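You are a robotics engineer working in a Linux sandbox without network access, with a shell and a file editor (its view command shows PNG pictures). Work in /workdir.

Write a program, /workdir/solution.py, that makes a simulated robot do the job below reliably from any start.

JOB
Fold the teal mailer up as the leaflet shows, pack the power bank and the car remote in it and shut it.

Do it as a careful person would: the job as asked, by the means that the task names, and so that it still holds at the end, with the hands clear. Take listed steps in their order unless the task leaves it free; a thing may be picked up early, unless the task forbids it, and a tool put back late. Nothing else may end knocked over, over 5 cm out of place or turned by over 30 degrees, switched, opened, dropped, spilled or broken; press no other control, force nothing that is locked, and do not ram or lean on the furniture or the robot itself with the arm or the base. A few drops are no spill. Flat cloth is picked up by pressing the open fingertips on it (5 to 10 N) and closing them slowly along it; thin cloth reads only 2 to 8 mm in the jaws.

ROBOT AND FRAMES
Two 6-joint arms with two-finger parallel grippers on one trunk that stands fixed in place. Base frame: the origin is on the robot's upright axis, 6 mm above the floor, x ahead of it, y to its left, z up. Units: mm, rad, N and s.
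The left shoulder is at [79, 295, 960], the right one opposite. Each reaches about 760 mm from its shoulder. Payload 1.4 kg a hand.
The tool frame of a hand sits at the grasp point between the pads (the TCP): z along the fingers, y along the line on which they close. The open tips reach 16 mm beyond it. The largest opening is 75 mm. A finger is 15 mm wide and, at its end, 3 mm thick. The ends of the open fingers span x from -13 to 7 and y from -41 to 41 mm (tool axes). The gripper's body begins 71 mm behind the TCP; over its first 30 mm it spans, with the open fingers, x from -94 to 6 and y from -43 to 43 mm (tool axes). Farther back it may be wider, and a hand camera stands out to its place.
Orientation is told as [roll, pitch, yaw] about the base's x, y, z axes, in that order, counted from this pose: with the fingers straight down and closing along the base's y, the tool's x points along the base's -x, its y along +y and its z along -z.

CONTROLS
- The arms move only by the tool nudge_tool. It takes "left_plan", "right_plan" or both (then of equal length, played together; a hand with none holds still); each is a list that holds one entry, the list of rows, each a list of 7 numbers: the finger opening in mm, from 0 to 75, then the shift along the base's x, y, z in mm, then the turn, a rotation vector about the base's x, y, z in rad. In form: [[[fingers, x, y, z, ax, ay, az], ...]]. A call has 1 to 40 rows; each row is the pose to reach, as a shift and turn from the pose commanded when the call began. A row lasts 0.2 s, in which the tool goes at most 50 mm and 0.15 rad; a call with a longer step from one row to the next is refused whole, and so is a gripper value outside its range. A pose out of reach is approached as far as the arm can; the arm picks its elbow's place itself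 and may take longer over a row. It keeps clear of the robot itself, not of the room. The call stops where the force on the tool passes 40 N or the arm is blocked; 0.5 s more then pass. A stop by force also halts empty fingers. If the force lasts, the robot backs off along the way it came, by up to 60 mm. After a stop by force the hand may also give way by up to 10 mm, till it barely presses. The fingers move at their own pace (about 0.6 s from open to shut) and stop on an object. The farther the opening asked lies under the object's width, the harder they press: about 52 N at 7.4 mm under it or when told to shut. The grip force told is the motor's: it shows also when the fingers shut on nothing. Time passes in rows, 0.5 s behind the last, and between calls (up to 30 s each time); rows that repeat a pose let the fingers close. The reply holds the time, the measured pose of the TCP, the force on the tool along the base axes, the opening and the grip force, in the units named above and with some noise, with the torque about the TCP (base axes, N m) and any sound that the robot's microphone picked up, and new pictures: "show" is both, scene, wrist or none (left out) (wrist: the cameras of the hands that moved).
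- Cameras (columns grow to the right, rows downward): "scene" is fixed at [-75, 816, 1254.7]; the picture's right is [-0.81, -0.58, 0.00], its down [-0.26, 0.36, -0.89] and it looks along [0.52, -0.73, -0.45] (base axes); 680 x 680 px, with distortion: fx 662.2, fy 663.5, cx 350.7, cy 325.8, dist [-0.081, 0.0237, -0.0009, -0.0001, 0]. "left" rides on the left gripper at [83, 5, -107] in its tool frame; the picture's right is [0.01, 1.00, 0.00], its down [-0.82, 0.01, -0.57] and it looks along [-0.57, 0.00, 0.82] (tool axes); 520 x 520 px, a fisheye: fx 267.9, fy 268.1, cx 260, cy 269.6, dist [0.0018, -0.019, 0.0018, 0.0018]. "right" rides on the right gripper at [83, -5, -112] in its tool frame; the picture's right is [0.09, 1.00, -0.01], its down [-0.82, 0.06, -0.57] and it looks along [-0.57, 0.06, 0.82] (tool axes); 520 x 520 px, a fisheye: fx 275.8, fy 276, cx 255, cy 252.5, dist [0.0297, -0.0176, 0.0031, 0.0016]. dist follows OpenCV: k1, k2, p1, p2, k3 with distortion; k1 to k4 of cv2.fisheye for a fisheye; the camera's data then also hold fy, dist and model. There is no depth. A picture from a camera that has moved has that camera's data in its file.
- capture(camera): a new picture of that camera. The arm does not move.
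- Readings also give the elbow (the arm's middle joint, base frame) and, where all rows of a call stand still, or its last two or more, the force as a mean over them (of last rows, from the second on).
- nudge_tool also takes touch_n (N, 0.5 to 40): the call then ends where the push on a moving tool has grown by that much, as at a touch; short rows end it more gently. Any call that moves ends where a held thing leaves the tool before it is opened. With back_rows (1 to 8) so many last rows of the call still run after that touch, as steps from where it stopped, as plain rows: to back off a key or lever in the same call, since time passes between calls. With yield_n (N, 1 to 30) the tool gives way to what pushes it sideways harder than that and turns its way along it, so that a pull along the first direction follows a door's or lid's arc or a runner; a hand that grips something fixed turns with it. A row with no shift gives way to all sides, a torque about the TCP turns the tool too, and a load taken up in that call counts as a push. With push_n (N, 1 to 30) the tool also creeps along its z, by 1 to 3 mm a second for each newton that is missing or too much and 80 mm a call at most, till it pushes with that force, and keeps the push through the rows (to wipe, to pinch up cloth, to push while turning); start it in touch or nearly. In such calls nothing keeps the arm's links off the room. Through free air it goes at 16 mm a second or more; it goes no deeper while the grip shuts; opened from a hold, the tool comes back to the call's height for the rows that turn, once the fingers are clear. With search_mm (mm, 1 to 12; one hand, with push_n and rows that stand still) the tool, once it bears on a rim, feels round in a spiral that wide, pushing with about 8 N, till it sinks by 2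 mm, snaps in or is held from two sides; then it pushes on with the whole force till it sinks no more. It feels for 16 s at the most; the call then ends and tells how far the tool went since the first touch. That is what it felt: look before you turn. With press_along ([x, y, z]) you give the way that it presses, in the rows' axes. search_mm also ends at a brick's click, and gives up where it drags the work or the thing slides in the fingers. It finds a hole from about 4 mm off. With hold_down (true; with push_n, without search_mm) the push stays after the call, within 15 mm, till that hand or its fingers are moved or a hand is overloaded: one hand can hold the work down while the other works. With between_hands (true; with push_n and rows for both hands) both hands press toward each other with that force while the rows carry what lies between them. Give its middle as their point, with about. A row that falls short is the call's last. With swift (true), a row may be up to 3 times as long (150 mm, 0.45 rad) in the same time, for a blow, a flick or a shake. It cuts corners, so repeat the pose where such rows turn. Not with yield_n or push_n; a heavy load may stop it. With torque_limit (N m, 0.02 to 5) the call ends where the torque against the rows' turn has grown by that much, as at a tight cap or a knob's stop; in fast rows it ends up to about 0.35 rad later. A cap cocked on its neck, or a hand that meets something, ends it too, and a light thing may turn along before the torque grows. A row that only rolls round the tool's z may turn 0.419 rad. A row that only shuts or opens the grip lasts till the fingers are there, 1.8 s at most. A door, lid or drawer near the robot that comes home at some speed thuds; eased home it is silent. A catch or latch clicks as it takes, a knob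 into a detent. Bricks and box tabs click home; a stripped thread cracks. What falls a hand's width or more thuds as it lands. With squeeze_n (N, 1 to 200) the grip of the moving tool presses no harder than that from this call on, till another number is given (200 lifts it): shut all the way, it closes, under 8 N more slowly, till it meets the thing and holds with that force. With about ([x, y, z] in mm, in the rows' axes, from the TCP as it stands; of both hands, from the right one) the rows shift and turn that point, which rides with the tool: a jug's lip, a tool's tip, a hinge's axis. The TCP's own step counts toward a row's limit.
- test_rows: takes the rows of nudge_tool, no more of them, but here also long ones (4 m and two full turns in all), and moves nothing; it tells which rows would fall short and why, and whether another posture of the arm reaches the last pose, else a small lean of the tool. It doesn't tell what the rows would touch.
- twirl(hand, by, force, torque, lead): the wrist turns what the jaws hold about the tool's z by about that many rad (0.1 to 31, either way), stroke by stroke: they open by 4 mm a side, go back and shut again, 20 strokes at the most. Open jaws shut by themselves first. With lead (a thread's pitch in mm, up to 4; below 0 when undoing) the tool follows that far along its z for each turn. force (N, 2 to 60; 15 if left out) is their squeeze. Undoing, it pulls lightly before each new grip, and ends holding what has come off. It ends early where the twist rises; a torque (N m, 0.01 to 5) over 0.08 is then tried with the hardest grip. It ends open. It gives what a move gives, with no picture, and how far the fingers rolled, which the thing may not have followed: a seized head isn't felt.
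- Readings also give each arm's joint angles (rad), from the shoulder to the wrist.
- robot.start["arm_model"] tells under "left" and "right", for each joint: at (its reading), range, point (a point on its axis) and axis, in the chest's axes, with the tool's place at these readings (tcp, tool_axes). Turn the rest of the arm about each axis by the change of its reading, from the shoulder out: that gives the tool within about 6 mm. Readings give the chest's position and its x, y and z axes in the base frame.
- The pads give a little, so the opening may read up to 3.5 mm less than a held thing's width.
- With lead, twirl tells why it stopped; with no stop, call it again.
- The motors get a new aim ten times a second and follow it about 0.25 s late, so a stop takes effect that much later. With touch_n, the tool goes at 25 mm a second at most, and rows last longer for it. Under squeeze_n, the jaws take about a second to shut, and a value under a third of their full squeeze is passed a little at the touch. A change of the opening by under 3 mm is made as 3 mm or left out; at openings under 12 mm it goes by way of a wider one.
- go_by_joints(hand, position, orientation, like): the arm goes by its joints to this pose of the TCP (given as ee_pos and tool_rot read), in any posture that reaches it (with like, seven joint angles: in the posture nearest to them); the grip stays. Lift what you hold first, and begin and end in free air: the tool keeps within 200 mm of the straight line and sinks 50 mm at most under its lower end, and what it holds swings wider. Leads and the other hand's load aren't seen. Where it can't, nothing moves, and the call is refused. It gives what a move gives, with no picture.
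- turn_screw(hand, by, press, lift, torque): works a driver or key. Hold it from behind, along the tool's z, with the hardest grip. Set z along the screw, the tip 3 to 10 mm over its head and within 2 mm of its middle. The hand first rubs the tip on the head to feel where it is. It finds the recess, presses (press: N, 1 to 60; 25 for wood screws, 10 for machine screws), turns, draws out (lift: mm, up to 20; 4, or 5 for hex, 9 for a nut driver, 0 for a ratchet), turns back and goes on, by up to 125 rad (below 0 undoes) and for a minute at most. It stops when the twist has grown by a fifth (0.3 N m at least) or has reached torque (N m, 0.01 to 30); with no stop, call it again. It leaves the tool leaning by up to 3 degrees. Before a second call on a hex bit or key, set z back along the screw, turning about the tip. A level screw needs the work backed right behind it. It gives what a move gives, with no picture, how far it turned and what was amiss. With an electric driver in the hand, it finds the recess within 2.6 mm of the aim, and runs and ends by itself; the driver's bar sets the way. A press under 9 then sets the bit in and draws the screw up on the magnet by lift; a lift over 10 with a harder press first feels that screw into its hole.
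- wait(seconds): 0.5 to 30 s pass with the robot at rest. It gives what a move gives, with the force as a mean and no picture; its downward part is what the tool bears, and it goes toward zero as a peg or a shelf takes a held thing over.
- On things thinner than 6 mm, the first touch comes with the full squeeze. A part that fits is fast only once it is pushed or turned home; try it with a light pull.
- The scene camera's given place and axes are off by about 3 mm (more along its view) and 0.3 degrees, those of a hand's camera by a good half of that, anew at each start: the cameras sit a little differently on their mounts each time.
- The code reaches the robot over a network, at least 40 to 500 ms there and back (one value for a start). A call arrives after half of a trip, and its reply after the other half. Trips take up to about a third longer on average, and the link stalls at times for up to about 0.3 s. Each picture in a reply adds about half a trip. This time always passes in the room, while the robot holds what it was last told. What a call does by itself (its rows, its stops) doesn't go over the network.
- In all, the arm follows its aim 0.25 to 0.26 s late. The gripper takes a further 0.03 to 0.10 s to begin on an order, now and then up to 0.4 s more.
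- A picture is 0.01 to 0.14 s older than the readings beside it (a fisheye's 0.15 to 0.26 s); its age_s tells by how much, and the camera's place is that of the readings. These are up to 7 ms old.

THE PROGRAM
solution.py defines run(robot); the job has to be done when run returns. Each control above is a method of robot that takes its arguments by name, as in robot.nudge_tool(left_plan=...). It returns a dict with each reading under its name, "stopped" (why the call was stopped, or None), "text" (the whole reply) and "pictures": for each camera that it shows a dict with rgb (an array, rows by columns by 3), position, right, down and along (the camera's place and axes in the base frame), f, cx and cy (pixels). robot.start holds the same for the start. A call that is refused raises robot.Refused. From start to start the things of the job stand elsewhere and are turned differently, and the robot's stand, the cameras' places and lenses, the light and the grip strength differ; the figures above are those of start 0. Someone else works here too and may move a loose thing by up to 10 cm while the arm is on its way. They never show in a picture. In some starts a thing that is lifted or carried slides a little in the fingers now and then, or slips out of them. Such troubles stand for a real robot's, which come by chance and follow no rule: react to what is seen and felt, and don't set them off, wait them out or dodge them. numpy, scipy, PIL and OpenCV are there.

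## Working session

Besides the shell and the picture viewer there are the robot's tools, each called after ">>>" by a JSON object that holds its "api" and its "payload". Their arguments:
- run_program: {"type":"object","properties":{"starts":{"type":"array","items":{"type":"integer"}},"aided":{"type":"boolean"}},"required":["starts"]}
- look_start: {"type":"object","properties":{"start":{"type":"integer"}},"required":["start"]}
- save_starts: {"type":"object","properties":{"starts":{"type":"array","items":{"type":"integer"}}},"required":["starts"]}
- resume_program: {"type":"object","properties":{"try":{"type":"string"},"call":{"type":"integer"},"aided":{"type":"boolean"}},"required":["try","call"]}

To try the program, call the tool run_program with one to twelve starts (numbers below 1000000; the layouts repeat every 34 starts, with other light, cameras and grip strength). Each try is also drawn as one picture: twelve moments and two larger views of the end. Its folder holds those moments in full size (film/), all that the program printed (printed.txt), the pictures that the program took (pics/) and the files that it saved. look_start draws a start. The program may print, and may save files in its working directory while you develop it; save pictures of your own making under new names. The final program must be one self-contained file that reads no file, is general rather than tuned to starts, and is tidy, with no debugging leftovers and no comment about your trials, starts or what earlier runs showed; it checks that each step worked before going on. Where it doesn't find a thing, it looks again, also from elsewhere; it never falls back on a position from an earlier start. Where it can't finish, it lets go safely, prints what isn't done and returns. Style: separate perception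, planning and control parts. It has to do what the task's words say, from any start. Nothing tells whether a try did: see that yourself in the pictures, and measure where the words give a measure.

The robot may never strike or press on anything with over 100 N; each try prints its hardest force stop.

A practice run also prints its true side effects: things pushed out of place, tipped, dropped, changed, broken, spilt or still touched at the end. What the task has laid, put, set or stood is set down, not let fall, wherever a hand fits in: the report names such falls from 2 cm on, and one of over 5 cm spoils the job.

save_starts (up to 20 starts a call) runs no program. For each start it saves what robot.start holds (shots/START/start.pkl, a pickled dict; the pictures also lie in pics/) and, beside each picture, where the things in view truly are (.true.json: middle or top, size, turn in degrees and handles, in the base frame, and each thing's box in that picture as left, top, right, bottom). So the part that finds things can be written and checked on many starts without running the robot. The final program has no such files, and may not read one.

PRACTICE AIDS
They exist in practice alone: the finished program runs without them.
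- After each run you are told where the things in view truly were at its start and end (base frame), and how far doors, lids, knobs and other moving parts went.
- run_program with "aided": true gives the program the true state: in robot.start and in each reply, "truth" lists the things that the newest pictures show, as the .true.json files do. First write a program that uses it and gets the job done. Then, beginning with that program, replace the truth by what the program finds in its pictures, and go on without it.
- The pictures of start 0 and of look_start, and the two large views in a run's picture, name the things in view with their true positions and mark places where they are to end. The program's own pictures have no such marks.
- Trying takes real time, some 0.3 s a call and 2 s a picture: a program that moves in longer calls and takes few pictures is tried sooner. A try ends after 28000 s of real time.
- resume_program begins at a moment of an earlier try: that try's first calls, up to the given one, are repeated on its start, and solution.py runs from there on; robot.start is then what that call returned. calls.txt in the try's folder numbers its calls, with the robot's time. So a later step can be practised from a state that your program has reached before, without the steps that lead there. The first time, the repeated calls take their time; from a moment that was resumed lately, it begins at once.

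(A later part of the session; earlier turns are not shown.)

```bash
cd /workdir && cat src/g_job.py
```

```text
# ================================================================ the job

def attempts(done, count, failure, at_least=0):
    """Count the tries at a step until its check passes."""
    for number in range(count):
        if number >= at_least and done():
            return
        yield number
    if not done():
        raise Trouble(failure)


def both(part, value):
    return {side + ' ' + part: value for side in (LEFT, RIGHT)}


class Job:
    def __init__(self, robot):
        self.rig = Rig(robot)
        self.eyes = Eyes(self.rig)
        self.side = self.crosswise = self.facing = None
        self.packed, self.covered = set(), 0

    def frame(self, side=1):
        return Frame(self.eyes.mailer.place, side)

    def angle(self, crease):
        return self.eyes.mailer.angles[crease]

    # ------------------------------------------------------------ looking

    def look_from(self, plans):
        self.rig.run(plans, speed=40, turn=0.14, dwell=4)
        return [self.eyes.view(hand) for hand in plans]

    def rest(self, *hands):
        self.rig.run({hand: [rest_way(hand, self.eyes.surface)] for hand in hands})

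    def retreat(self):
        """Let go of whatever is held, and take the hands out of the way."""
        rig = self.rig
        for hand in HANDS:
            tool = rig.true_pose(hand)
            opening = min(75, rig.opening(hand) + 20) if rig.opening(hand) > 1 else None
            away = shifted(tool @ pose(place=[0, 0, -70]), UP * 30)
            for ways in ([Way(tool, opening)] * 4, [Way(away)], [rest_way(hand, self.eyes.surface)]):
                with contextlib.suppress(Halted):
                    rig.move(hand, *ways, speed=20, squeeze_n=200)

    def tour(self, hand, ways):
        """The views from those of the ways that the hand gets to."""
        for way in ways:
            try:
                yield from self.look_from({hand: [way]})
            except Halted:
                self.rest(hand)

    def examine(self, plans):
        """Take hands to where they see the mailer and find it; failing that, from higher up."""
        for higher in (40, 40, None):
            views = self.look_from(plans)
            if self.eyes.follow_mailer(views):
                return views
            if higher is None:
                raise NotSeen('the mailer is not to be made out')
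            plans = {hand: [Way(shifted(ways[-1].pose, [0, OUTWARD[hand] * 30, higher]))] for hand, ways in plans.items()}

    def find_blank(self):
        """Find the flat blank with both hands at once, which ties their calibrations together."""
        rig, eyes = self.rig, self.eyes
        for plans in ({hand: [blank_watch_way(rig, hand, eyes.mailer.place)] for hand in HANDS},
                      {hand: survey_ways(hand, eyes.surface)[3:4] for hand in HANDS}):
            if any([eyes.sight_blank(view) for view in self.look_from(plans)]):
                return
        raise NotSeen('the flat mailer is not to be seen')

    def survey(self):
        eyes, views = self.eyes, []
        self.rest(*HANDS)
        for hand in HANDS:
            eyes.touched = True
            for plan in (lambda: survey_ways(hand, eyes.surface), lambda: calibration_ways(self.rig, hand, eyes.mailer.place)):
                for view in self.tour(hand, plan()):
                    eyes.sight_blank(view)
                    views.append(view)
                if eyes.mailer is None:
                    raise NotSeen('the flat mailer is not to be seen')
            self.rest(hand)
        self.find_blank()
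        eyes.map_table(views)
        self.side, self.crosswise, self.facing = work_places(eyes.table, eyes.mailer.place)

    # ------------------------------------------------------------ handling the items

    def hand_for(self, name):
        others = [item.place[1, 3] for other, item in self.eyes.items.items() if other != name]
        return LEFT if self.eyes.items[name].place[1, 3] > np.clip(sum(others), -100, 100) else RIGHT

    def look_around_for(self, name):
        views = []
        self.rest(*HANDS)
        for hand in HANDS:
            views += self.tour(hand, survey_ways(hand, self.eyes.surface)[:4])
            self.rest(hand)
        if not self.eyes.sight_item(views, name):
            raise NotSeen('the %s is not to be seen' % name)

    def look_again_for(self, name):
        hand, items = self.hand_for(name), self.eyes.items
        if not self.eyes.sight_item(self.look_from({hand: [item_watch_way(self.rig, hand, items[name])]}), name):
            del items[name]

    def reach_for(self, name):
        """Bring a hand to just above an item, looking again on the way.

        Gives the hand, the grasp, and whether the item can be packed in that grasp.
        """
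        rig, eyes, height = self.rig, self.eyes, 100
        for least in np.linspace(0.76, 0.6, 10):
            if name not in eyes.items:
                self.look_around_for(name)
            item, hand = eyes.items[name], self.hand_for(name)
            best = choose_grasp(rig, hand, item, True)
            grasp = best or choose_grasp(rig, hand, item, False)
            if grasp is None:
                del eyes.items[name]
                break
            way = hover_way(item, grasp, height)
            if not eyes.sight_item(self.look_from({hand: [way]}), name, least):
                self.look_again_for(name)
                height = 100
                continue
            off = np.linalg.norm(eyes.items[name].place[:3, 3] - item.place[:3, 3])
            if off < 4 and height < 100:
                eyes.items[name] = aligned(eyes.items[name], item)
                return hand, grasp, best is not None
            height = 35 if off < 20 else 100
        raise Trouble('the %s is not to be reached' % name)

    def holds(self, hand, item):
        return self.rig.jaws[hand] < 5 and -6 < self.rig.opening(hand) - item.size[1] < 4

    def check_hold(self, hand, item):
        if not self.holds(hand, item):
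            raise Dropped('the %s is not in the fingers' % item.name)

    def pick_up(self, hand, item, grasp):
        self.rig.move(hand, grasp_way(item, grasp), speed=10, dwell=1, squeeze_n=200)
        self.rig.move(hand, grasp_way(item, grasp, 0, 0), dwell=3, carrying=True)
        self.check_hold(hand, item)
        self.rig.move(hand, grasp_way(item, grasp, 18), speed=10, carrying=True)
        self.check_hold(hand, item)

    def set_aside(self, hand, item, grasp, busy):
        parked = parking_place(self.rig, hand, self.eyes.table, item, grasp, busy)
        self.rig.move(hand, grasp_way(parked, grasp, 18), speed=20, turn=0.1, carrying=True)
        self.rig.move(hand, grasp_way(parked, grasp, -1), speed=6, dwell=2, carrying=True)
        self.check_hold(hand, item)
        self.rig.move(hand, grasp_way(parked, grasp, 0, wide_opening(item)), dwell=2)
        self.eyes.items[item.name] = parked
        if not self.eyes.sight_item(self.look_from({hand: [hover_way(parked, grasp, 100)]}), item.name):
            del self.eyes.items[item.name]

    def handle(self, name, done, busy, pack):
        """Take an item and pack it or set it aside, anew whenever it is missed or lost."""
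        rig = self.rig
        for _ in attempts(done, 7, 'the %s could not be moved' % name):
            hand, grasp, packable = self.reach_for(name)
            item = self.eyes.items[name]
            try:
                self.pick_up(hand, item, grasp)
                if pack and packable:
                    self.put_in(hand, item, grasp)
                else:
                    self.set_aside(hand, item, grasp, busy)
            except (Dropped, Halted):
                if self.holds(hand, item):
                    rig.rise([hand], self.eyes.surface + 100 - rig.true_pose(hand)[2, 3])
                    rig.move(hand, grasp_way(item, grasp, 75), speed=20, turn=0.1)
                    rig.move(hand, grasp_way(item, grasp), speed=8, dwell=2)
                rig.move(hand, Way(rig.true_pose(hand), item.size[1] + 10), dwell=3)
                rig.rise([hand], 100)
            self.rest(hand)
            if pack and packable:
                self.look_into_box(item)

    def clear_space(self):
        items, busy = self.eyes.items, swept(self.eyes.mailer.place, self.crosswise, self.facing)
        for name in USUAL_SIZES:
            self.rest(*HANDS)
            if name in items:
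                self.look_again_for(name)
            self.handle(name, lambda: name in items and np.linalg.norm(busy - items[name].place[:3, 3], axis=1).min() > 100,
                        busy, pack=False)
        self.rest(*HANDS)

    def put_in(self, hand, item, grasp):
        rig, frame = self.rig, self.frame(-OUTWARD[hand])
        sizes = {**USUAL_SIZES, **{name: item.size for name, item in self.eyes.items.items()}}
        beside, down, out = packing_ways(frame, item, grasp, (sizes[BANK][0] + sizes[REMOTE][1] + 2) / 2)
        rig.move(hand, *beside, speed=20, turn=0.1, carrying=True)
        rig.move(hand, *down, speed=8, dwell=2, carrying=True)
        self.check_hold(hand, item)
        rig.move(hand, down[-1]._replace(opening=item.size[1] + 6), dwell=3)
        rig.move(hand, *out, speed=15)

    def look_into_box(self, item):
        """Count an item as packed if the box's floor is covered by that much more than before."""
        self.examine_box()
        self.rig.move(LEFT, aside_way(self.frame(-1)))
        covered = covered_area(*self.look_from({RIGHT: [floor_watch_way(self.frame())]}), self.eyes.mailer)
        if covered - self.covered > 0.4 * item.size[0] * item.size[1]:
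            self.packed.add(item.name)
            self.covered = covered
        self.rig.move(RIGHT, aside_way(self.frame()))
        self.rest(*HANDS)

    def pack(self):
        self.rest(*HANDS)
        for name in (REMOTE, BANK):
            self.handle(name, lambda: name in self.packed, swept(self.facing, self.facing), pack=True)

    # ------------------------------------------------------------ folding

    def lay_crosswise(self):
        rig, eyes = self.rig, self.eyes
        for stroke in range(14):
            self.find_blank()
            shift, turn = slide_between(eyes.mailer.place, self.crosswise)
            if max(np.linalg.norm(shift) / 2.5, abs(turn)) < max(5, stroke):
                return
            down, drag = drag_stroke(rig, eyes.table, eyes.mailer.place, self.crosswise)
            rig.run(down)
            rig.run(drag, speed=8)
            rig.rise(HANDS, 30)
            eyes.touched = True
        raise Trouble('the flat mailer could not be slid into reach')

    def lift_flap(self, hand, flap):
        """Crease a flap until it stands far enough off the table for fingers to get under it."""
        rig, span = self.rig, flap.edge - flap.crease + 17
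        for attempt in attempts(lambda: self.angle(flap.name) > 13, 8, 'the %s flap could not be lifted' % flap.name):
            roll = (-2.8, -2.8, -3.8, -2)[attempt % 4]
            self.examine({hand: [scoop_way(self.frame(self.side), flap, roll, span, span, z, press=0) for z in (70, 30)]})
            way = partial(scoop_way, self.frame(self.side), flap)
            self.eyes.expect({flap.name: (0, 10, 40)})
            rig.move(hand, way(roll, span, height=4, press=0), way(roll, span, press=0), way(roll, span), speed=5)
            rig.move(hand, way(roll, span - 6, span - 9), dwell=3)
            rig.move(hand, way(roll, span - 11, 40, ahead=3), dwell=2, squeeze_n=10)
            held = rig.opening(hand)
            rig.move(hand, *[way(angle, held, ahead=3) for angle in np.linspace(roll, 35, 6)[1:]], turn=0.13)
            rig.move(hand, Way(shifted(rig.true_pose(hand), UP * 5), 75), dwell=2, squeeze_n=200)
            self.examine({hand: [way(angle, held, height=z, press=0) for angle, z in ((35, 50), (0, 80))]})

    def raise_walls(self):
        if self.angle('back') < 70:
            self.fold_front()
            self.fold_back()
            self.release_front()

    def fold_front(self):
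        """Fold the front wall right over; the frame's right hand stays on it and so pins the mailer to the table."""
        rig, frame = self.rig, self.frame(self.side)
        for attempt in attempts(lambda: self.angle('front') > 135, 3, 'the front wall could not be folded'):
            if attempt:
                self.release_front()
            self.rest(frame.left)
            self.lift_flap(frame.right, FRONT_FLAP)
            frame = self.frame(self.side)
            sweep, pin = partial(sweep_way, frame, -1), partial(pin_way, frame, (0, 12), -35)
            rig.run({frame.left: [pin(60), pin(12)], frame.right: [sweep(45, 25, 110), sweep(11, 48, 76)]})
            rig.move(frame.left, pin(), pin(press=22), speed=6)
            self.eyes.expect({'front': (0, 160, 175), **both('front ear', (-90, -70, 0))})
            rig.move(frame.right, sweep(5, 48, 66), *[sweep(angle, 48) for angle in (7, 20, 40, 60, 80)], sweep(100, 45),
                     sweep(120, 40), sweep(140, 35), sweep(155, 30), sweep(168, 30),
                     pin_way(frame, (-22, -20), 42, 10, 12), pin_way(frame, (-22, -33), 55, 8, 20), speed=8)
            rig.rise([frame.left], 70)
            self.examine({frame.left: crosswise_watch_ways(frame)[frame.left]})

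    def release_front(self):
        frame = self.frame(self.side)
        sweep = partial(sweep_way, frame, -1)
        self.eyes.expect({'front': (0, 95, 120), **both('front ear', (-60, -42, 10))})
        self.rig.move(frame.right, sweep(150, 50, 30, 3), sweep(120, 45, 38), sweep(80, 45), sweep(55, 45, 60),
                      sweep(55, 45, 110), speed=10)
        self.examine(crosswise_watch_ways(frame))

    def fold_back(self):
        rig, hand = self.rig, self.frame(self.side).left
        for attempt in attempts(lambda: self.angle('back') > 82, 3, 'the back wall does not stand'):
            if self.angle('back') < 10:
                self.lift_flap(hand, TUCK_FLAP)
            frame = self.frame(self.side)
            sweep = partial(sweep_way, frame, 1)
            self.eyes.expect({'back': (0, 90, 115), 'lid': (-25, -2, 10), **both('back ear', (-60, -25, 10))})
            rig.move(hand, sweep(20, 20, 255), sweep(4, 48, 230))
            rig.move(hand, sweep(1.6, 48, 220), sweep(1.7, 48, 200), speed=8)
            rig.move(hand, *[sweep(*row) for row in (
                (10, 48, 196), (25, 48, 188), (45, 45, 182), (65, 45, 170), (85, 45, 150), (100, 45, 140), (115, 45, 135),
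                (135, 45, 130))], speed=15)
            rig.move(hand, *[sweep(*row) for row in (
                (138, 45, 90), (140, 40, 48, 3), (150, 30, 48, 6), (156, 22, 48, 10),
                (160, 15, 48, 15 + 3 * attempt))], speed=8, dwell=30)
            rig.move(hand, *[sweep(*row) for row in (
                (140, 40, 48, 2), (120, 45), (100, 48), (80, 48), (60, 48), (30, 48, 130))], speed=15)
            self.examine({hand: crosswise_watch_ways(frame)[hand]})

    def hold_front(self, frame, lean=45):
        """The frame's left hand takes the front wall."""
        rig, hand, way = self.rig, frame.left, partial(hold_way, frame, self.angle('front'), lean=lean)
        rig.move(hand, way(100, 40), way(45), squeeze_n=200)
        rig.move(hand, way(), speed=15, dwell=1)
        rig.move(hand, way(opening=0), dwell=3)
        self.check_card(frame.left)

    def check_card(self, hand):
        if not 0.9 < self.rig.opening(hand) < 12:
            raise Dropped('the card is not in the fingers')

    def let_go(self, frame, lean=45):
        self.rig.move(frame.left, Way(self.rig.true_pose(frame.left), 30), dwell=2)
        self.rig.move(frame.left, hold_way(frame, back=90, lean=lean))
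        self.examine_box()

    def faces_robot(self):
        shift, turn = slide_between(self.eyes.mailer.place, self.facing)
        return np.linalg.norm(shift) < 50 and abs(turn) < 15

    def turn_to_face(self):
        rig = self.rig
        for _ in attempts(self.faces_robot, 2, 'the box could not be turned'):
            frame = self.frame(self.side)
            lean = np.interp(frame.place[0, 3], (365, 490), (17, 32))
            self.rest(frame.right)
            rig.move(frame.left, *[frame.way(point, leaning(170, lean)) for point in (
                [-60, 170, 200], [-70, 100, 245], [-80, -40, 245])])
            self.hold_front(frame, lean)
            step = difference(self.facing, frame.place)
            frames = [Frame(displaced(frame.place, step * np.repeat([part ** 2, part], 3)), self.side)
                      for part in np.linspace(0, 1, 8)]
            rig.move(frame.left, *[hold_way(each, 86, 3, lean=lean) for each in frames],
                     hold_way(frames[-1], 86, lean=lean), turn=0.08)
            self.check_card(frame.left)
            self.eyes.mailer = self.eyes.mailer._replace(place=self.facing)
            self.let_go(frames[-1], lean)

    def holding(self, side, *steps):
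        """Do steps on one side of the box while the other hand holds the front wall upright."""
        frame = self.frame(side)
        self.rig.move(frame.right, aside_way(frame))
        self.hold_front(frame)
        self.rig.move(frame.left, hold_way(frame, press=6))
        for step in steps:
            step(side)
        self.let_go(self.frame(side))

    def fold_ears(self, side):
        hand = self.frame(side).right
        for s, ear in ((1, hand + ' back ear'), (-1, hand + ' front ear')):
            for _ in attempts(lambda: self.angle(ear) > 60, 3, 'the %s does not stay in' % ear, at_least=1):
                frame = self.frame(side)
                behind, fold, away = ear_ways(frame, s)
                self.eyes.expect({'back': (55, 82, 100), ear: (-50, 88, 115)})
                self.rig.move(hand, *behind)
                self.rig.move(hand, *fold, speed=12, dwell=15)
                self.rig.move(hand, *away)
                self.examine({hand: [box_watch_way(frame)]})

    def raise_side(self, side):
        rig, hand = self.rig, self.frame(side).right
        for _ in attempts(lambda: self.angle(hand + ' outer') > 30, 3, 'the %s side wall could not be raised' % hand):
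            self.fold_ears(side)
            frame = self.frame(side)
            under = partial(under_side_way, frame)
            self.eyes.expect({'back': (55, 82, 100), hand + ' outer': (0, 48, 70)})
            rig.run({frame.left: [hold_way(tipped(frame, 6, 4))], hand: [under(20, 157), under(4.4, 142)]})
            rig.move(hand, under(6, 104), speed=15)
            rig.run({frame.left: [hold_way(frame, press=6)], hand: [under(15, 100)]})
            rig.move(hand, under(35, 95, 1), under(55, 92, 1.5), under(75, 90, 2), under(90, 90, 2), under(97, 70, 3), speed=15)
            rig.move(hand, under(75, 90), under(55, 92), under(30, 95), under(22, 150), under(45, 190))
            self.examine({hand: [box_watch_way(frame)]})

    def right_back(self, side):
        for _ in range(2):
            if self.angle('back') < 87:
                frame = self.frame(side)
                self.eyes.expect({'back': (55, 88, 100)})
                self.rig.move(frame.right, *[poke_way(frame, point, -14) for point in (
                    [230, 0, 150], [220, 122, 90], [170, 122, 75], [92, 122, 80])])
                self.rig.move(frame.right, poke_way(frame, [92, 54, 80], -8), speed=12)
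                self.rig.move(frame.right, *[poke_way(frame, point, -8) for point in (
                    [92, 85, 80], [220, 85, 80], [230, 0, 150])])
                self.examine({frame.right: [box_watch_way(frame)]})

    def latch(self, frame, clicks):
        """Pinch the inner wall home, let its tabs sink in while one finger holds it there, and press until they click."""
        rig, hand, at = self.rig, frame.right, partial(side_way, frame)
        for outward in (6, 8, 10, 12):
            rig.move(hand, at(79, 28, 0, 10, jaws=0), dwell=4)
            rig.run({hand: [at(80, 26, -3, 10, [outward, 0, -4], jaws=0)],
                     frame.left: [hold_way(frame, press=6, pull=outward)]}, dwell=2)
            rig.move(hand, at(81, 26, -3, 13, [outward, 0, -4]), dwell=3)
            rig.move(hand, at(81, 16, -3, 13, [outward, 0, -6]), speed=2, dwell=2)
            rig.move(hand, at(80, 18, -2, 10, [outward, 0, -4], jaws=0), dwell=3)
            for z, press in ((16, 4), (13, 6), (10, 8), (8, 10), (6, 12)):
                if rig.clicks < clicks and rig.push(hand) < 28:
                    rig.run({hand: [at(79, z, 0, 10, DOWN * press, jaws=0)], frame.left: [hold_way(frame, press=6)]},
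                            speed=3, dwell=2)
            if rig.clicks >= clicks:
                return
            rig.move(hand, at(80, 20, -2, 13, [outward / 2, 0, 0]), dwell=2)
            rig.move(hand, at(79, 28, 0, 13), speed=4)

    def roll_side(self, side):
        rig, hand = self.rig, self.frame(side).right
        for _ in attempts(lambda: hand + ' inner' in self.eyes.locked, 4, 'the %s side wall does not latch' % hand):
            self.right_back(side)
            frame, clicks = self.frame(side), rig.clicks
            behind, upright, roll = rolling_ways(frame, self.angle(hand + ' top') + self.angle(hand + ' inner') > 30)
            self.eyes.expect({hand + ' outer': (20, 52, 90), hand + ' top': (0, 52, 90), hand + ' inner': (-10, 50, 110)})
            rig.move(hand, *behind)
            rig.move(hand, *upright, speed=15)
            for way in roll:
                rig.move(hand, way, speed=6, dwell=1)
                if rig.push(hand) > 20:
                    rig.rise([hand], 60)
                    break
            else:
                self.latch(frame, clicks + 2)
                if rig.clicks > clicks:
                    self.eyes.lock({hand + ' ' + part: angle for part, angle in LATCHED.items()})
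                rig.move(hand, side_way(frame, 75, 20, 0, 20), dwell=3)
                rig.move(hand, side_way(frame, 72, 75, 0, 26, y=-30))
            self.examine({hand: [box_watch_way(frame)]})

    # ------------------------------------------------------------ shutting

    def examine_box(self):
        self.examine({self.frame(side).right: [box_watch_way(self.frame(side))] for side in (1, -1)})

    def fold_against(self, frame, hold, ways, dwell):
        """The frame's right hand folds a flap while the left one braces the lid; where that gives way, it goes along."""
        rig, (behind, fold, away) = self.rig, ways
        in_hand = inverse(rig.true_pose(frame.left)) @ frame.place

        def taken_along(way):
            place = levelled(rig.true_pose(frame.left) @ in_hand, frame.place[2, 3])
            return way._replace(pose=place @ inverse(frame.place) @ way.pose)

        rig.move(frame.right, *behind)
        for way in fold:
            rig.run({frame.right: [taken_along(way)], frame.left: [braced(hold, way)]}, speed=12, dwell=dwell * (way is fold[-1]))
        rig.run({frame.right: [taken_along(way) for way in away], frame.left: [hold]}, speed=20)
        self.examine({frame.right: [box_watch_way(frame)]})

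    def fold_wing(self, side, hold, least, end, dwell):
        wing = self.frame(side).right + ' wing'
        for attempt in attempts(lambda: self.angle(wing) > least, 3, 'the lid\'s %s does not stay in' % wing):
            self.eyes.expect({wing: (0, least + 10, 120)})
            self.fold_against(self.frame(side), hold, wing_ways(self.frame(side), end, 3.5 + attempt), dwell)

    def fold_flaps(self):
        rig = self.rig
        self.examine_box()
        if self.angle('left wing') > 84:
            return
        frame = self.frame()
        hold = lid_grip_way(frame, opening=0, press=5)
        rig.move(LEFT, lid_grip_way(frame, 130, 50), lid_grip_way(frame, 70), squeeze_n=200)
        rig.move(LEFT, lid_grip_way(frame), speed=15)
        rig.move(LEFT, lid_grip_way(frame, opening=0), dwell=3)
        self.check_card(LEFT)
        rig.move(LEFT, hold)
        for attempt in attempts(lambda: self.angle('tuck') > 60, 3, 'the tuck flap does not stay folded'):
            self.eyes.expect({'tuck': (0, 70, 110)})
            self.fold_against(self.frame(), hold, tuck_ways(self.frame(), 5.5 + attempt), 2)
        self.fold_wing(1, hold, 60, 150, 1)
        fork = partial(fork_way, self.frame(-1))
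        rig.move(RIGHT, fork(-120, 35), fork(-90, 35))
        rig.move(RIGHT, fork(-45, 35), fork(-45, 20), speed=12)
        rig.move(RIGHT, fork(-45, 8, 0), dwell=5)
        self.check_card(RIGHT)
        rig.move(LEFT, *[lid_grip_way(frame)] * 2, lid_grip_way(frame, opening=30), dwell=2)
        rig.move(LEFT, lid_grip_way(frame, 110))
        self.eyes.expect({'right wing': (171, 172, 173)})
        self.fold_wing(-1, fork(-45, 8, 0), 84, 168, 30)
        self.eyes.expect({'right wing': (30, 102, 120)})
        rig.move(RIGHT, fork(-45, 35), dwell=2)
        rig.move(RIGHT, fork(-90, 35), fork(-150, 35))
        self.examine_box()

    def spread_wings(self):
        """Ease each wing out until it stands square, so that it will pass between the side wall and the contents."""
        for side in (1, -1):
            hand = self.frame(side).right
            for attempt in attempts(lambda: self.angle(hand + ' wing') < 97, 3, 'the %s wing stands too far in' % hand):
                spread = partial(spread_way, self.frame(side))
                self.eyes.expect({hand + ' wing': (75, 93, 115)})
                self.rig.move(hand, spread(140, -30), spread(48, -20), spread(48, 10))
                self.rig.move(hand, spread(70 + 2 * attempt, 10), speed=6, dwell=1)
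                self.rig.move(hand, spread(55, 10), spread(55, -20), spread(140, -40))
                self.examine_box()

    def check_shut(self):
        views = self.examine({self.frame(side).right: [lid_watch_way(self.frame(side))] for side in (1, -1)})
        if min(teal_above(view, self.eyes.mailer.place) for view in views) > 0.15:
            raise Trouble('the lid does not stay shut')

    def catch_tuck(self):
        """Take the lid and its tuck flap between the left hand's fingers; the lid tips forward as the flap is pressed."""
        frame, lid = self.frame(), max(0, self.angle('lid'))
        wedge = partial(wedge_way, frame)
        self.eyes.expect({'lid': (-10, lid + 5, 90), 'tuck': (40, 130, 145)})
        self.rig.move(LEFT, wedge(lid, 65, 0, 50, -170, 25, 0), wedge(lid, 65, 0, 50, 0, 20, 0), wedge(lid - 1, 68, 0, 50, lag=0))
        self.rig.move(LEFT, *[wedge(lid + more, *row) for more, *row in (
            (6, 77, 2.5, 50), (10, 88, 4, 48), (9, 105, 6, 42), (7, 124, 8))], speed=6, dwell=1)
        self.examine({RIGHT: [box_watch_way(frame)]})
        self.eyes.expect({'lid': (-10, 90, 93), 'tuck': (-40, 88, 110)})
        if self.angle('tuck') < 100:
            raise Dropped('the tuck flap slipped away')

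    def shut(self):
        """Bring the lid down with the tuck flap held in, then press it home."""
        rig, wide_open = self.rig, self.angle('lid') < 68
        if wide_open:
            self.catch_tuck()
        frame = self.frame()
        self.eyes.expect({'lid': (-10, 90, 93), 'tuck': (-40, 88, 110)})
        rig.move(RIGHT, aside_way(frame))
        if wide_open:
            rig.move(LEFT, *[wedge_way(frame, lid, 124) for lid in np.linspace(min(68, self.angle('lid') + 10), 68, 5)], speed=6)
            rig.move(LEFT, shut_way(frame, 70, 3, 35, 45), shut_way(frame, 74, 3), speed=8)
        else:
            rig.move(LEFT, shut_way(frame, 20), shut_way(frame, 60))
        rig.move(LEFT, *[shut_way(frame, *row) for row in ((80, 6), (88, 7), (90, 12), (90, 22))], speed=4, dwell=5)
        rig.move(LEFT, *[shut_way(frame, lid) for lid in (90, 85, 75, 60)], speed=6)
        rig.move(LEFT, shut_way(frame, 30), box_watch_way(self.frame(-1)))
        self.check_shut()

    # ------------------------------------------------------------ the whole

    def steps(self):
        return [
            ('find the mailer', self.survey),
            ('clear the table around it', self.clear_space),
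            ('slide it into reach', self.lay_crosswise),
            ('fold up the front and the back wall', self.raise_walls),
            ('turn the box', self.turn_to_face),
            ('fold the ears in', lambda: self.holding(self.side, self.fold_ears)),
            ('fold the first side wall', lambda: self.holding(-self.side, self.raise_side, self.roll_side)),
            ('fold the second side wall', lambda: self.holding(self.side, self.raise_side, self.roll_side)),
            ('pack the car remote and the power bank', self.pack),
            ('fold the flaps of the lid', self.fold_flaps),
            ('set its wings square', self.spread_wings),
            ('shut the lid', self.shut)]

    def persist(self, step):
        """Do a step; where it goes wrong, let go, look at how things stand and begin it again."""
        for tries_left in (2, 1, 0):
            try:
                if tries_left < 2 and self.facing is not None:
                    self.examine({hand: [overview_way(self.rig, hand, self.eyes.mailer.place)] for hand in HANDS})
                return step()
            except Trouble as trouble:
                if not tries_left:
                    raise
                print('Trying again, as', trouble)
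                self.retreat()


def run(robot):
    job = Job(robot)
    steps = job.steps()
    try:
        while steps:
            job.persist(steps[0][1])
            steps.pop(0)
        print('The mailer is folded, packed and shut.')
    except Exception as trouble:
        print('Stopped, as %s. Not done: %s.' % (trouble, '; '.join(name for name, _ in steps)))
    finally:
        job.retreat()
```

>>> {"api": "resume_program", "payload": {"try": "runs/086_start149", "call": 243, "aided": true}}

```text
start 149: the program ran to its end; ended at 582 s after 49 calls; force stops 0; side effects: none; picture: runs/089_start149/film.png
truly, at the start (base frame, mm): teal mailer middle [456.0, -25.0, 737.0], turned -51.0 degrees; power bank middle [532.0, -329.0, 744.0], turned 23.0 degrees; teal mailer inside top [459.0, -22.0, 739.0], turned -51.0 degrees; car remote middle [450.0, 233.0, 744.0], turned -4.0 degrees; teal mailer left inner wall middle [343.0, 117.0, 737.0], turned to 0.0 degrees (shut 90.0, open 0.0); teal mailer left lid wing middle [522.0, 153.0, 737.0], turned to 0.0 degrees (shut 90.0, open 0.0)
truly, at the end (base frame, mm): teal mailer middle [440.0, 4.0, 737.0], turned -90.0 degrees; power bank middle [532.0, -329.0, 744.0], turned 23.0 degrees; teal mailer inside top [444.0, 4.0, 739.0], turned -90.0 degrees; car remote middle [474.0, 335.0, 744.0], turned 5.0 degrees; teal mailer left lid wing middle [493.0, 102.0, 847.0], turned to 1.3 degrees (shut 90.0, open 0.0); teal mailer right lid wing middle [495.0, -94.0, 847.0], turned to -1.2 degrees (shut 90.0, open 0.0); teal mailer left wall top middle [440.0, 89.0, 796.0], turned to 80.9 degrees (shut 90.0, open 0.0); teal mailer tuck flap middle [489.0, 4.0, 922.0],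 turned to 12.4 degrees (shut 90.0, open 0.0); teal mailer right wall top middle [441.0, -81.0, 796.0], turned to 80.3 degrees (shut 90.0, open 0.0); teal mailer lid middle [494.0, 4.0, 846.0], turned to 0.1 degrees (shut 90.0, open 0.0); teal mailer left inner wall middle [440.0, 85.0, 768.0], turned to 98.3 degrees (shut 90.0, open 0.0); teal mailer left outer wall middle [440.0, 92.0, 767.0], turned to 89.6 degrees (shut 90.0, open 0.0); teal mailer right inner wall middle [441.0, -78.0, 768.0], turned to 98.9 degrees (shut 90.0, open 0.0); teal mailer right outer wall middle [441.0, -85.0, 767.0], turned to 89.6 degrees (shut 90.0, open 0.0); teal mailer front wall middle [388.0, 4.0, 766.0], turned to 89.5 degrees (shut 90.0, open 0.0); teal mailer back wall middle [493.0, 4.0, 766.0], turned to 89.4 degrees (shut 90.0, open 0.0)
truly, parts that move: teal mailer left inner wall turns from 90 (shut) to 0 (open) degrees: 0 at the start, 0 to 98.4 on the way, 98.3 at the end; teal mailer left lid wing turns from 90 (shut) to 0 (open) degrees: 0 at the start, 0 to 1.3 on the way, 1.3 at the end; teal mailer right lid wing turns from 90 (shut) to 0 (open) degrees: -1.2 at the start, -2 to -1.2 on the way, -1.2 at the end; teal mailer left wall top turns from 90 (shut) to 0 (open) degrees: 80.8 at the start, 80.8 to 80.9 on the way, 80.9 at the end; teal mailer tuck flap turns from 90 (shut) to 0 (open) degrees: 12.4 at the start, 12.4 to 12.4 on the way, 12.4 at the end; teal mailer lid turns from 90 (shut) to 0 (open) degrees: 0.5 at the start, 0.1 to 0.5 on the way, 0.1 at the end; teal mailer right front ear turns from 90 (shut) to 0 (open) degrees: 78.1 at the start, 71 to 162.8 on the way, 89.5 at the end; teal mailer left outer wall turns from 90 (shut) to 0 (open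) degrees: 89.6 at the start, 89.6 to 89.6 on the way, 89.6 at the end
```

```bash
cd /workdir && cat src/f_planning.py
```

```text
# ================================================================ planning

class Frame:
    """Axes to plan in. With side -1 they are mirrored in x, and the hands change places."""

    def __init__(self, place, side=1):
        self.place, self.side = place, side
        self.left, self.right = HANDS[::side]
        self.axes = place[:3, :3] @ np.diag([side, 1, 1])

    def way(self, point, turn, on=tip(), opening=None, force=None):
        """The way that puts the tool's point `on` at `point`, where it exerts `force`."""
        tcp = self.axes @ (np.asarray(point, float) - turn @ on) + self.place[:3, 3]
        if force is not None:
            force = self.axes @ np.asarray(force, float)
            force = np.r_[force, np.cross(self.axes @ turn @ on, force)]
        return Way(pose(self.axes @ turn @ np.diag([1, self.side, 1]), tcp), opening, force)

    def watch(self, point, azimuth, lean, distance, opening=None):
        """The way from which a hand's camera has a point in plain view."""
        return self.way(point, leaning(azimuth, lean), np.array([55, 0, distance]), opening)

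    def locate(self, tool, on=tip()):
        return self.axes.T @ (apply(tool, on * [1, self.side, 1]) - self.place[:3, 3])


BASE = Frame(np.eye(4))
CORNER = tip(0, 7)


def braced(hold, push):
    """The way of a holding hand that also takes up the level part of the other hand's push."""
    force = -push.force[:3] * [1, 1, 0]
    return hold._replace(force=hold.force + np.r_[force, np.cross(push.pose[:3, 3] - hold.pose[:3, 3], force)])


# ---------------------------------------------------------------- looking around

def rest_way(hand, height):
    return Way(pose(leaning(180), [300, OUTWARD[hand] * 390, height + 200]))


def survey_ways(hand, height):
    """Where a hand looks at its half of the table from."""
    s = OUTWARD[hand]
    return [Way(pose(leaning(180 + s * turn, lean), [x, s * y, height + z]), 75)
            for x, y, z, turn, lean in ((290, 500, 220, 35, 5), (450, 450, 230, 20, 28), (260, 310, 220, 0, 0),
                                        (440, 240, 240, -10, 25), (370, 90, 220, -30, 8))]


def calibration_ways(rig, hand, blank):
    """Poses of widely differing lean and spin from which a hand sees the flat blank."""
    middle = apply(blank, [0, 40, 0])
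    azimuth = rig.azimuth(hand, middle)
    ways = []
    for aside, lean, spin, height, back in (
            (0, 16, 0, 70, 0), (0, 16, 80, 80, 0), (0, 45, 85, 70, 40), (0, 68, 88, 110, 60), (70, 40, 0, 110, 0),
            (75, 40, -75, 80, 40), (0, -18, 0, 90, 100), (0, 30, 0, 130, 130), (0, 62, 0, 130, 90), (-75, 40, 75, 80, 40),
            (-70, 40, 0, 110, 0), (0, 68, -88, 110, 60), (0, 45, -85, 70, 40), (0, 16, -80, 80, 0), (0, 8, 0, 150, 110)):
        turn = leaning(azimuth + aside, lean, spin)
        point = middle + UP * height + turn[:, 0] * [1, 1, 0] * (110 if aside and not spin else 0)
        nearer = (BASE.way(point + rz(azimuth) @ [far, 0, 0], turn) for far in range(back, back + 200, 20))
        ways += [way for way in [next((way for way in nearer if rig.reaches(hand, [way], 0.12)), None)] if way]
    return ways


def blank_watch_way(rig, hand, blank):
    """Where a hand sees the flat blank from and leaves room for the other."""
    point = apply(blank, HUB) + [0, OUTWARD[hand] * 115, 0]
    return BASE.watch(point, rig.azimuth(hand, point), 25, 110, 0)


def overview_way(rig, hand, place):
    """Where a hand sees the mailer from, clear of it however far it is folded."""
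    point = place[:3, 3] + [0, OUTWARD[hand] * 90, 50]
    return BASE.watch(point, rig.azimuth(hand, point) - OUTWARD[hand] * 15, 32, 190)


def crosswise_watch_ways(frame):
    return {frame.left: [frame.watch([0, 170, 40], 145, 25, 130)], frame.right: [frame.watch([0, -60, 20], 220, 30, 140)]}


def box_watch_way(frame):
    return frame.watch([55, 0, 45], -45, 45, 150)


def floor_watch_way(frame):
    return frame.watch([0, -32, 0], 0, 8, 130)


def lid_watch_way(frame):
    return frame.watch([0, -10, WALL], -20, 66, 190)


def item_watch_way(rig, hand, item):
    return BASE.watch(item.place[:3, 3], rig.azimuth(hand, item.place[:3, 3]), 20, 190, 75)


def aside_way(frame):
    """Where the frame's right hand waits beside the box."""
    return frame.way([230, -40, 150], leaning(-45, 40))


# ---------------------------------------------------------------- the work place
# The walls at the lid's side and opposite are folded with the blank crosswise, the rest with its front to the robot.

HUB = np.array([0, 15, 0.0])


def work_places(table, blank):
    """The side that the lid is turned to, and the mailer's places for the two parts of the folding."""
    middles = corners(np.arange(365, 495, 5), [0], [blank[2, 3]])
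    lack = np.maximum(0, 120 - table.room(middles)) ** 2 + np.maximum(0, 235 - table.clearance(middles)) ** 2
    middle = middles[np.argmin(lack + np.abs(middles[:, 0] - 405))]
    side = 1 if blank[0, 0] > 0 else -1
    return side, pose(rz(90 - 90 * side), middle - [0, 55 * side, 0]), pose(rz(-90), np.maximum(middle, [425, 0, 0]))


def slid(blank, shift, turn):
    """The blank's place after a shift and a turn about its hub."""
    return displaced(blank @ pose(place=HUB), np.r_[shift, UP * np.radians(turn)]) @ pose(place=-HUB)


def slide_between(blank, goal):
    return (apply(goal, HUB) - apply(blank, HUB)) * [1, 1, 0], wrap(bearing(goal[:, 0]) - bearing(blank[:, 0]))


def swept(*places):
    """Points that the flat blank's rim passes on its way through the places."""
    return np.vstack([apply(slid(start, *(whole * part for whole in slide_between(start, end))), BLANK.rim[::6])
                      for start, end in zip(places, places[1:]) for part in np.linspace(0, 1, 7)])


def drag_stroke(rig, table, blank, goal):
    """For each hand, the ways down onto the flat blank and those that drag it some way toward its goal."""
    shift, turn = slide_between(blank, goal)
    shift, turn = shift * min(1.3, 80 / (np.linalg.norm(shift) + 1e-6)), np.clip(turn * 1.3, -60, 60)

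    def tracks(shift_share, turn_share):
        return np.array([[apply(blank, HUB) + shift * shift_share * part + rz(turn * turn_share * (part - 0.5)) @ [0, s, 0]
                          for part in np.linspace(0, 1, 7)] for s in (100, -100)])

    def merit(shares):
        rim = apply(slid(blank, 0.75 * shift * shares[0], 0.7 * turn * shares[1]), BLANK.rim)
        gain = np.linalg.norm(shift) * shares[0] + abs(turn) * shares[1]
        return gain / 5 + min(25, table.room(tracks(*shares).reshape(-1, 3)).min()) + min(15, table.clearance(rim).min()) / 3

    down, drag = {}, {}
    for hand, track in zip(HANDS, tracks(*max(((1, 1), (1, 0.5), (1, 0.1), (0.5, 1), (0.1, 1)), key=merit))):
        lean = leaning(rig.azimuth(hand, track[3]), 11)
        pulls = np.gradient(track, axis=0)
        pulls *= 7 / (np.linalg.norm(pulls, axis=1, keepdims=True) + 0.5)
        down[hand] = [BASE.way(track[0] + UP * z, lean, CORNER, 0) for z in (40, 10)]
        drag[hand] = [BASE.way(point, lean, CORNER, force=DOWN * 11 + pull)
                      for point, pull in [(track[0], 0), *zip(track, pulls)]]
    return down, drag


# ---------------------------------------------------------------- the items

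# How an item is taken: the tool's pose in the item's frame, and the hand's lean along the item.
Grasp = namedtuple('Grasp', 'tool lean')

PACKING_LEANS = {BANK: (20, 27, 13, 34, 6), REMOTE: (38, 32, 44)}


def grasp_way(item, grasp, height=0, opening=None):
    return Way(shifted(item.place @ grasp.tool, UP * height), opening)


def aligned(item, other):
    """The item with its frame turned end for end if that is nearer to the other's."""
    return item._replace(place=item.place @ pose(rz(180 * (item.place[:, 0] @ other.place[:, 0] < 0))))


def wide_opening(item):
    return min(75, item.size[1] + 24)


def hover_way(item, grasp, back):
    return Way(item.place @ grasp.tool @ pose(place=[-0.2 * back, 0, -back]), wide_opening(item))


def choose_grasp(rig, hand, item, for_packing):
    """The best grasp across an item that the hand can reach, or None."""
    leans = PACKING_LEANS[item.name] if for_packing else (25, 35, 15, 45, 5, 55, -8, -20, -30)
    slants = ((0, 0), (4, 0)) if for_packing else ((0, 0), (4, 0), (7, 0), (7, 10), (10, 10), (13, 15))
    for (roll, skew), lean in itertools.product(slants, leans):
        for end, rolled, skewed in itertools.product((0, 180), {roll, -roll}, {skew, -skew}):
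            height = 4 - item.size[2] / 2 + max(0, wide_opening(item) / 2 * sin(roll) - 2) + max(0, -11 * sin(lean))
            point = rz(end) @ [np.interp(lean, (8, 38), (8, 1)), 0, height]
            grasp = Grasp(BASE.way(point, rx(rolled) @ leaning(end + skewed, lean), CORNER).pose, lean)
            if rig.reaches(hand, [grasp_way(item, grasp), hover_way(item, grasp, 35)], 0.04):
                return grasp
    return None


def parking_place(rig, hand, table, item, grasp, busy):
    """The item on free table, away from the busy points, where the hand can set it down and take it again."""
    places = Ground.PLACES[::5, ::5].reshape(-1, 3) + UP * item.place[2, 3]
    places = places[places[:, 1] * OUTWARD[hand] > 100]
    margins = table.room(places) - 70, table.clearance(places) - 130, spatial.KDTree(busy).query(places)[0] - 125
    reach = np.linalg.norm((places - rig.arms[hand].points[0])[:, :2], axis=1)
    costs = (np.minimum(margins, 0) ** 2).sum(axis=0) / 4 + np.linalg.norm(places - item.place[:3, 3], axis=1) + abs(reach - 420)
    end = bearing(grasp.tool[:, 0])
    for place, aside in itertools.product(places[np.argsort(costs)[:80]], (0, 25, -25)):
        parked = item._replace(place=pose(rz(rig.azimuth(hand, place) + aside - end), place))
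        if rig.reaches(hand, [grasp_way(parked, grasp, height) for height in (0, 30)]) and choose_grasp(rig, hand, parked, True):
            return parked
    raise Trouble('there is no free place for the ' + item.name)


def packing_ways(frame, item, grasp, extent):
    """Ways for an item that is to end `extent` from the box's middle: beside the box, down into it, and out again."""
    length, width, height = item.size
    middle = inverse(grasp.tool)[:3, 3] * [1, 0, 1]
    if item.name == BANK:
        def at(dx, y, z, roll=14):
            return frame.way([extent - length / 2 + dx, y - 16 + 0.485 * width - width / 2 * cos(roll),
                              z + (CARD + height) / 2 + width / 2 * sin(roll)], rx(roll) @ leaning(0, grasp.lean), middle)
        return ([at(160, 0, 15), at(150, -10, 72), at(4, -3, 72)], [at(4, 0, 55), at(4, 14, 3), at(0, 14, 1), at(0, 14, 0)],
                [at(0, 8, 25), at(0, -5, 75), at(150, -20, 90)])

    def at(dx, y, z, roll=12):
        return frame.way([extent - width / 2 + dx, y, z + (CARD + height) / 2 + width / 2 * sin(roll)],
                         ry(-roll) @ leaning(270, np.clip(grasp.lean, 35, 41)), middle)
    return ([at(130, -10, 20, 0), at(120, -10, 75, 0), at(-8, -3, 72, 8)], [at(-8, 2, 25), at(0, 2, 3), at(0, 2, 0)],
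            [at(-4, 2, 20), at(-8, -10, 80, 8), at(150, -30, 100, 0)])


# ---------------------------------------------------------------- the front and the back wall

# A panel at the blank's rim: the side it lies on, where to take it, and where its free edge and its crease are.
Flap = namedtuple('Flap', 'name sign x edge crease')
FRONT_FLAP, TUCK_FLAP = Flap('front', -1, -25, LID, BACK), Flap('tuck', 1, 0, TUCK_END, TUCK)


def scoop_way(frame, flap, roll, span, jaws=None, height=0, ahead=0, press=25):
    """The inner one of two fingers `span` apart pins the card behind a flap's crease; rolling lifts the outer one."""
    s = flap.sign
    return frame.way([flap.x, s * (flap.crease - 14.5 + ahead), CARD / 2 + height], rx(s * roll) @ leaning(180, 8),
                     tip(-s * (span / 2 + 1.5), 7), jaws, press * np.array([0, -0.12 * s, -1]))


def sweep_way(frame, s, angle, roll, radius=46, push=0):
    """Shut fingers behind the front (s = -1) or the back wall (s = 1), which stands at `angle`."""
    bent = min(angle, 155)
    return frame.way([-22, s * (BACK + radius * cos(angle)), radius * sin(angle)], rx(-s * roll) @ leaning(180, 5),
                     tip(-3 * s), 0, push * np.array([0, -s * sin(bent), cos(bent)]))


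def pin_way(frame, point, roll, height=0, press=0):
    """Shut fingers, which lean to the front by `roll`, over or on a point of the floor."""
    return frame.way([*point, CARD / 2 + height], rx(roll) @ leaning(180, 10), CORNER, 0, DOWN * press)


# ---------------------------------------------------------------- the ears and the side walls

def hold_way(frame, wall=89, back=0, opening=None, press=0, pull=0, lean=45):
    """The frame's left hand at the front wall, which stands at the angle `wall`."""
    slope = rx(90 - wall)
    return frame.way([-40, FRONT, 0] + slope @ [-0.3 * back, 0, 32 + back], slope @ leaning(180, lean),
                     opening=opening, force=[-pull, 0, -press])


def poke_way(frame, point, azimuth, lean=50, force=None):
    """Shut fingers that come from the right, with a flat side to the back."""
    return frame.way(point, leaning(azimuth, lean, -90), opening=0, force=force)


def swing_way(frame, crease, s, angle, azimuth, radius, push=0, lean=50):
    """Shut fingers behind a flap that has swung by `angle` about an upright crease, to the front (s = 1) or back."""
    along, ahead = np.array([cos(angle), -s * sin(angle), 0]), np.array([-sin(angle), -s * cos(angle), 0])
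    return poke_way(frame, crease + along * radius - ahead * 5, azimuth, lean, ahead * push)


def ear_ways(frame, s):
    """Ways to behind the back (s = 1) or the front ear, those that fold it in, and those away from it."""
    def swing(*rows):
        return [swing_way(frame, [EAR, 54 * s, 21 - 5 * s], s, *row) for row in rows]

    if s > 0:
        return ([poke_way(frame, [200, 20, 110], -10), poke_way(frame, [190, 100, 90], -10),
                 poke_way(frame, [165, 100, 55], -10), *swing((-60, -8, 46))],
                swing((-30, -5, 38), (0, -10, 38), (20, -15, 38, 1), (45, -25, 38, 2), (70, -35, 38, 2), (90, -40, 38, 2),
                      (115, -45, 36, 2), (140, -45, 34, 2), (160, -45, 34, 2)),
                [*swing((130, -45, 34), (95, -45, 34), (60, -45, 34)), poke_way(frame, [150, 10, 50], -35)])
    return ([poke_way(frame, [165, -40, 70], -20), poke_way(frame, [160, -105, 30], -20), *swing((-60, -20, 48))],
            swing((-30, -20, 40), (0, -20, 38, 1), (20, -20, 38, 1), (45, -20, 38, 2), (70, -20, 38, 2), (90, -15, 38, 2),
                  (115, -15, 35, 2), (140, -10, 34, 2), (155, -5, 34, 2)),
            [*swing((130, -10, 32), (95, -10, 32), (60, -10, 34)), poke_way(frame, [170, -30, 50], -10)])


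def tipped(frame, angle, lift):
    """The frame of the box when it is lifted, and tipped about its left edge."""
    edge = pose(place=[-SIDE * frame.side, 0, 0])
    return Frame(frame.place @ edge @ pose(ry(-angle * frame.side), UP * lift) @ inverse(edge), frame.side)


def side_way(frame, x, z, roll, span=0, force=None, y=-5, lean=35, jaws=None):
    """The inner one of two fingers `span` apart at a point of the cross section through the right side wall."""
    return frame.way([x, y, z], ry(roll) @ leaning(270, lean), tip(span / 2 + 1.5, 4), span if jaws is None else jaws, force)


def under_side_way(frame, angle, radius, push=0):
    """Shut fingers under the side wall, which stands at `angle`."""
    along, ahead = np.array([cos(angle), 0, sin(angle)]), np.array([-sin(angle), 0, cos(angle)])
    x, _, z = along * radius - ahead * 3
    return side_way(frame, SIDE + x, z, np.interp(angle, (35, 55, 90), (48, 45, 35)), force=ahead * push,
                    lean=np.interp(angle, (15, 35, 75), (10, 15, 35)))


def rolling_ways(frame, curled):
    """Ways to behind the side wall, those that stand it upright, and those that roll it into the box.

    The outer finger stays outside the wall while the inner one bends its top level and then the inner wall down.
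    """
    under, at = partial(under_side_way, frame), partial(side_way, frame)
    roll = [at(x, z, turn, span, [across, 0, -down]) for x, z, turn, span, across, down in (
        (86, 76, 35, 28, -4, 1), (78, 70, 35, 31, -5, 4), (73, 64, 35, 29, -4, 8), (72, 59, 35, 28, -2, 11),
        (72, 56, 35, 28, 0, 13), (66, 50, 28, 32, 1, 8), (64, 38, 15, 30, 1, 5), (68, 30, 0, 24, 0, 3),
        (74, 26, -4, 19, 0, 0), (78, 26, 0, 14, 0, 0))]
    if curled:
        return [under(45, 190), at(175, 72, 48, 36)], [at(100, 66, 48, 36), at(85, 68, 40, 36, [-2, 0, 0])], roll[1:]
    return [under(45, 190), under(22, 150), under(28, 95)], [under(55, 92, 1), under(75, 90, 1.5), under(90, 90, 2)], roll


# ---------------------------------------------------------------- the lid

def lid_grip_way(frame, back=0, opening=None, press=0):
    """The frame's left hand at the upright lid, across its wing."""
    turn = leaning(180, 70)
    return frame.way([-60, BACK, 110] - turn[:, 2] * back, turn, opening=opening, force=DOWN * press)


def fork_way(frame, x, span, jaws=None):
    """The frame's left hand takes the upright lid and its folded wing between the fingers."""
    return frame.way([x, 56 + span / 8, 93 - 0.2 * x], leaning(180, 78), tip(span / 2 + 1.5),
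                     span if jaws is None else jaws, np.zeros(3))


def wing_ways(frame, end, push):
    """Ways to behind the right wing of the upright lid, those that fold it to `end`, and those away from it."""
    def swing(*rows):
        return [swing_way(frame, [WING, BACK, 104], 1, *row, lean=72) for row in rows]

    return ([poke_way(frame, [190, 20, 120], -15, 72), poke_way(frame, [170, 82, 104], -10, 72), *swing((-30, -8, 38))],
            swing((10, -12, 38, push / 2), *[(*row, push) for row in (
                (35, -20, 38), (62, -32, 38), (90, -40, 38), (115, -45, 36), (138, -50, 35), (end, -55, 35))]),
            [*swing((130, -45, 34), (95, -45, 34), (60, -45, 34)), poke_way(frame, [150, 10, 104], -35, 72)])


def spread_way(frame, x, y):
    """Shut fingers that reach in between the wings from the front."""
    return frame.way([x, y, 112], leaning(-75, 65), opening=0)


def on_lid(lid, along):
    """A point on the middle line of the lid, which has come down by the angle `lid`."""
    return np.array([0, BACK, WALL]) + rx(lid) @ [0, 0, along]


def tuck_ways(frame, push):
    """Ways to behind the upright lid's tuck flap, those that fold it with one finger, and those away from it."""
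    def at(angle, force=0, x=15):
        return frame.way(on_lid(0, TUCK - LID) + rx(angle) @ [x, 3, 41], leaning(0, 50), tip(24, 7), 45,
                         rx(angle) @ [0, -force, 0])

    return ([at(-10, x=170), at(-10)], [at(20, push / 2)] + [at(angle, push) for angle in (45, 70, 92, 114, 132)],
            [at(110), at(80), at(45), at(45, x=170)])


def wedge_way(frame, lid, tuck, press=None, span=None, x=0, gap=0, lag=10):
    """The left hand's front finger holds the tuck flap at its angle while the rear one lies on the lid."""
    slant = np.interp(lid, (0, 20, 60), (12, 8, 3)) if press is None else -0.7 * max(0, lid - 5)
    press = 330 / (82 * sin(lid + slant) + 20 * cos(lid + slant)) if press is None else press
    span = (35 * sin(tuck) + 1.5 * (1 - cos(tuck))) / cos(lag) if span is None else span
    return frame.way(on_lid(lid, TUCK - LID) + rx(lid + tuck) @ [x, CARD / 2 + gap, 35],
                     rx(lid - lag) @ leaning(180, np.interp(lid, (0, 50), (50, 25))), tip(-span / 2, 7), span,
                     rx(-slant) @ DOWN * press)


def shut_way(frame, lid, press=0, roll=0, span=70):
    """The left hand's rear finger on the lid."""
    return frame.way(on_lid(lid, 80) + rx(lid) @ [0, CARD / 2, 0], rx(roll) @ leaning(180, 20), tip(span / 2, 7), span,
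                     rx(lid) @ [0, -press, 0])
```

```bash
cd /workdir && cat lg.sh; cat brief.sh; cat runs/089_start149/printed.txt | cut -c1-200 | head -70
```

```text
# lg.sh RUN START FROM_STEP [TO_STEP]
awk -v a="== step $3 " -v b="== step ${4:-99} " 'index($0,a){p=1} index($0,b){p=0} p' runs/$(printf %03d $1)_start$2/log.txt | sed -E 's/\[ +/[/g; s/  +/ /g' | awk '{ if (match($0,/\|[^|]*\|/)) { s=substr($0,RSTART,RLENGTH); if (s==l) sub(/\|[^|]*\|/,""); l=s }; print }'
# brief.sh RUN: per start, calls per step and anything unusual
for d in runs/$(printf %03d $1)_start*; do echo "#### $d"; awk '/^[0-9]+ /{n=$1} /^== step/{printf "%s@%s ",$3,n} /^== (SAYS|FAILED|CRASH|DONE)|NOT SEEN|passed its limit|blocked|thud|ABOVE|reach:/{printf "\n  [%s] %s\n",n,substr($0,1,130)}' $d/log.txt | grep -v '^$'; done
```

>>> {"api": "resume_program", "payload": {"try": "runs/086_start220", "call": 376, "aided": true}}

```text
start 220: the program ran to its end; ended at 748 s after 19 calls; force stops 0; side effects: none; picture: runs/090_start220/film.png
truly, at the start (base frame, mm): teal mailer middle [490.0, 34.0, 748.0], turned 46.0 degrees; power bank middle [471.0, -195.0, 754.0], turned 57.0 degrees; teal mailer inside top [487.0, 37.0, 749.0], turned 46.0 degrees; car remote middle [646.0, 318.0, 755.0], turned -163.0 degrees; teal mailer tuck flap middle [319.0, 199.0, 748.0], turned to -0.0 degrees (shut 90.0, open 0.0); teal mailer right lid wing middle [442.0, 217.0, 748.0], turned to 0.0 degrees (shut 90.0, open 0.0); teal mailer left inner wall middle [364.0, -97.0, 748.0], turned to 0.0 degrees (shut 90.0, open 0.0)
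truly, at the end (base frame, mm): teal mailer left wall top middle [450.0, 97.0, 806.0], turned to 80.9 degrees (shut 90.0, open 0.0); teal mailer right wall top middle [439.0, -73.0, 806.0], turned to 83.5 degrees (shut 90.0, open 0.0); teal mailer left outer wall middle [450.0, 100.0, 777.0], turned to 89.6 degrees (shut 90.0, open 0.0); teal mailer right outer wall middle [439.0, -76.0, 777.0], turned to 89.6 degrees (shut 90.0, open 0.0); teal mailer left inner wall middle [449.0, 93.0, 778.0], turned to 98.3 degrees (shut 90.0, open 0.0); teal mailer right inner wall middle [439.0, -69.0, 778.0], turned to 95.7 degrees (shut 90.0, open 0.0); teal mailer front wall middle [392.0, 15.0, 776.0], turned to 89.1 degrees (shut 90.0, open 0.0); teal mailer lid middle [445.0, 12.0, 803.0], turned to 91.3 degrees (shut 90.0, open 0.0)
truly, parts that move: teal mailer tuck flap turns from 90 (shut) to 0 (open) degrees: -0 at the start, -0 to 135.7 on the way, 88.3 at the end; teal mailer right lid wing turns from 90 (shut) to 0 (open) degrees: 0 at the start, 0 to 91.5 on the way, 91.5 at the end; teal mailer left inner wall turns from 90 (shut) to 0 (open) degrees: 0 at the start, 0 to 98.3 on the way, 98.3 at the end; teal mailer left lid wing turns from 90 (shut) to 0 (open) degrees: 91.3 at the start, 91.3 to 91.3 on the way, 91.3 at the end; teal mailer left wall top turns from 90 (shut) to 0 (open) degrees: 80.9 at the start, 80.9 to 80.9 on the way, 80.9 at the end; teal mailer right wall top turns from 90 (shut) to 0 (open) degrees: 83.5 at the start, 83.5 to 83.5 on the way, 83.5 at the end; teal mailer lid turns from 90 (shut) to 0 (open) degrees: -2.6 at the start, -2.6 to 91.3 on the way, 91.3 at the end; teal mailer left outer wall turns from 90 (shut) to 0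 (open) degrees: 89.6 at the start, 89.6 to 89.6 on the way, 89.6 at the end
```

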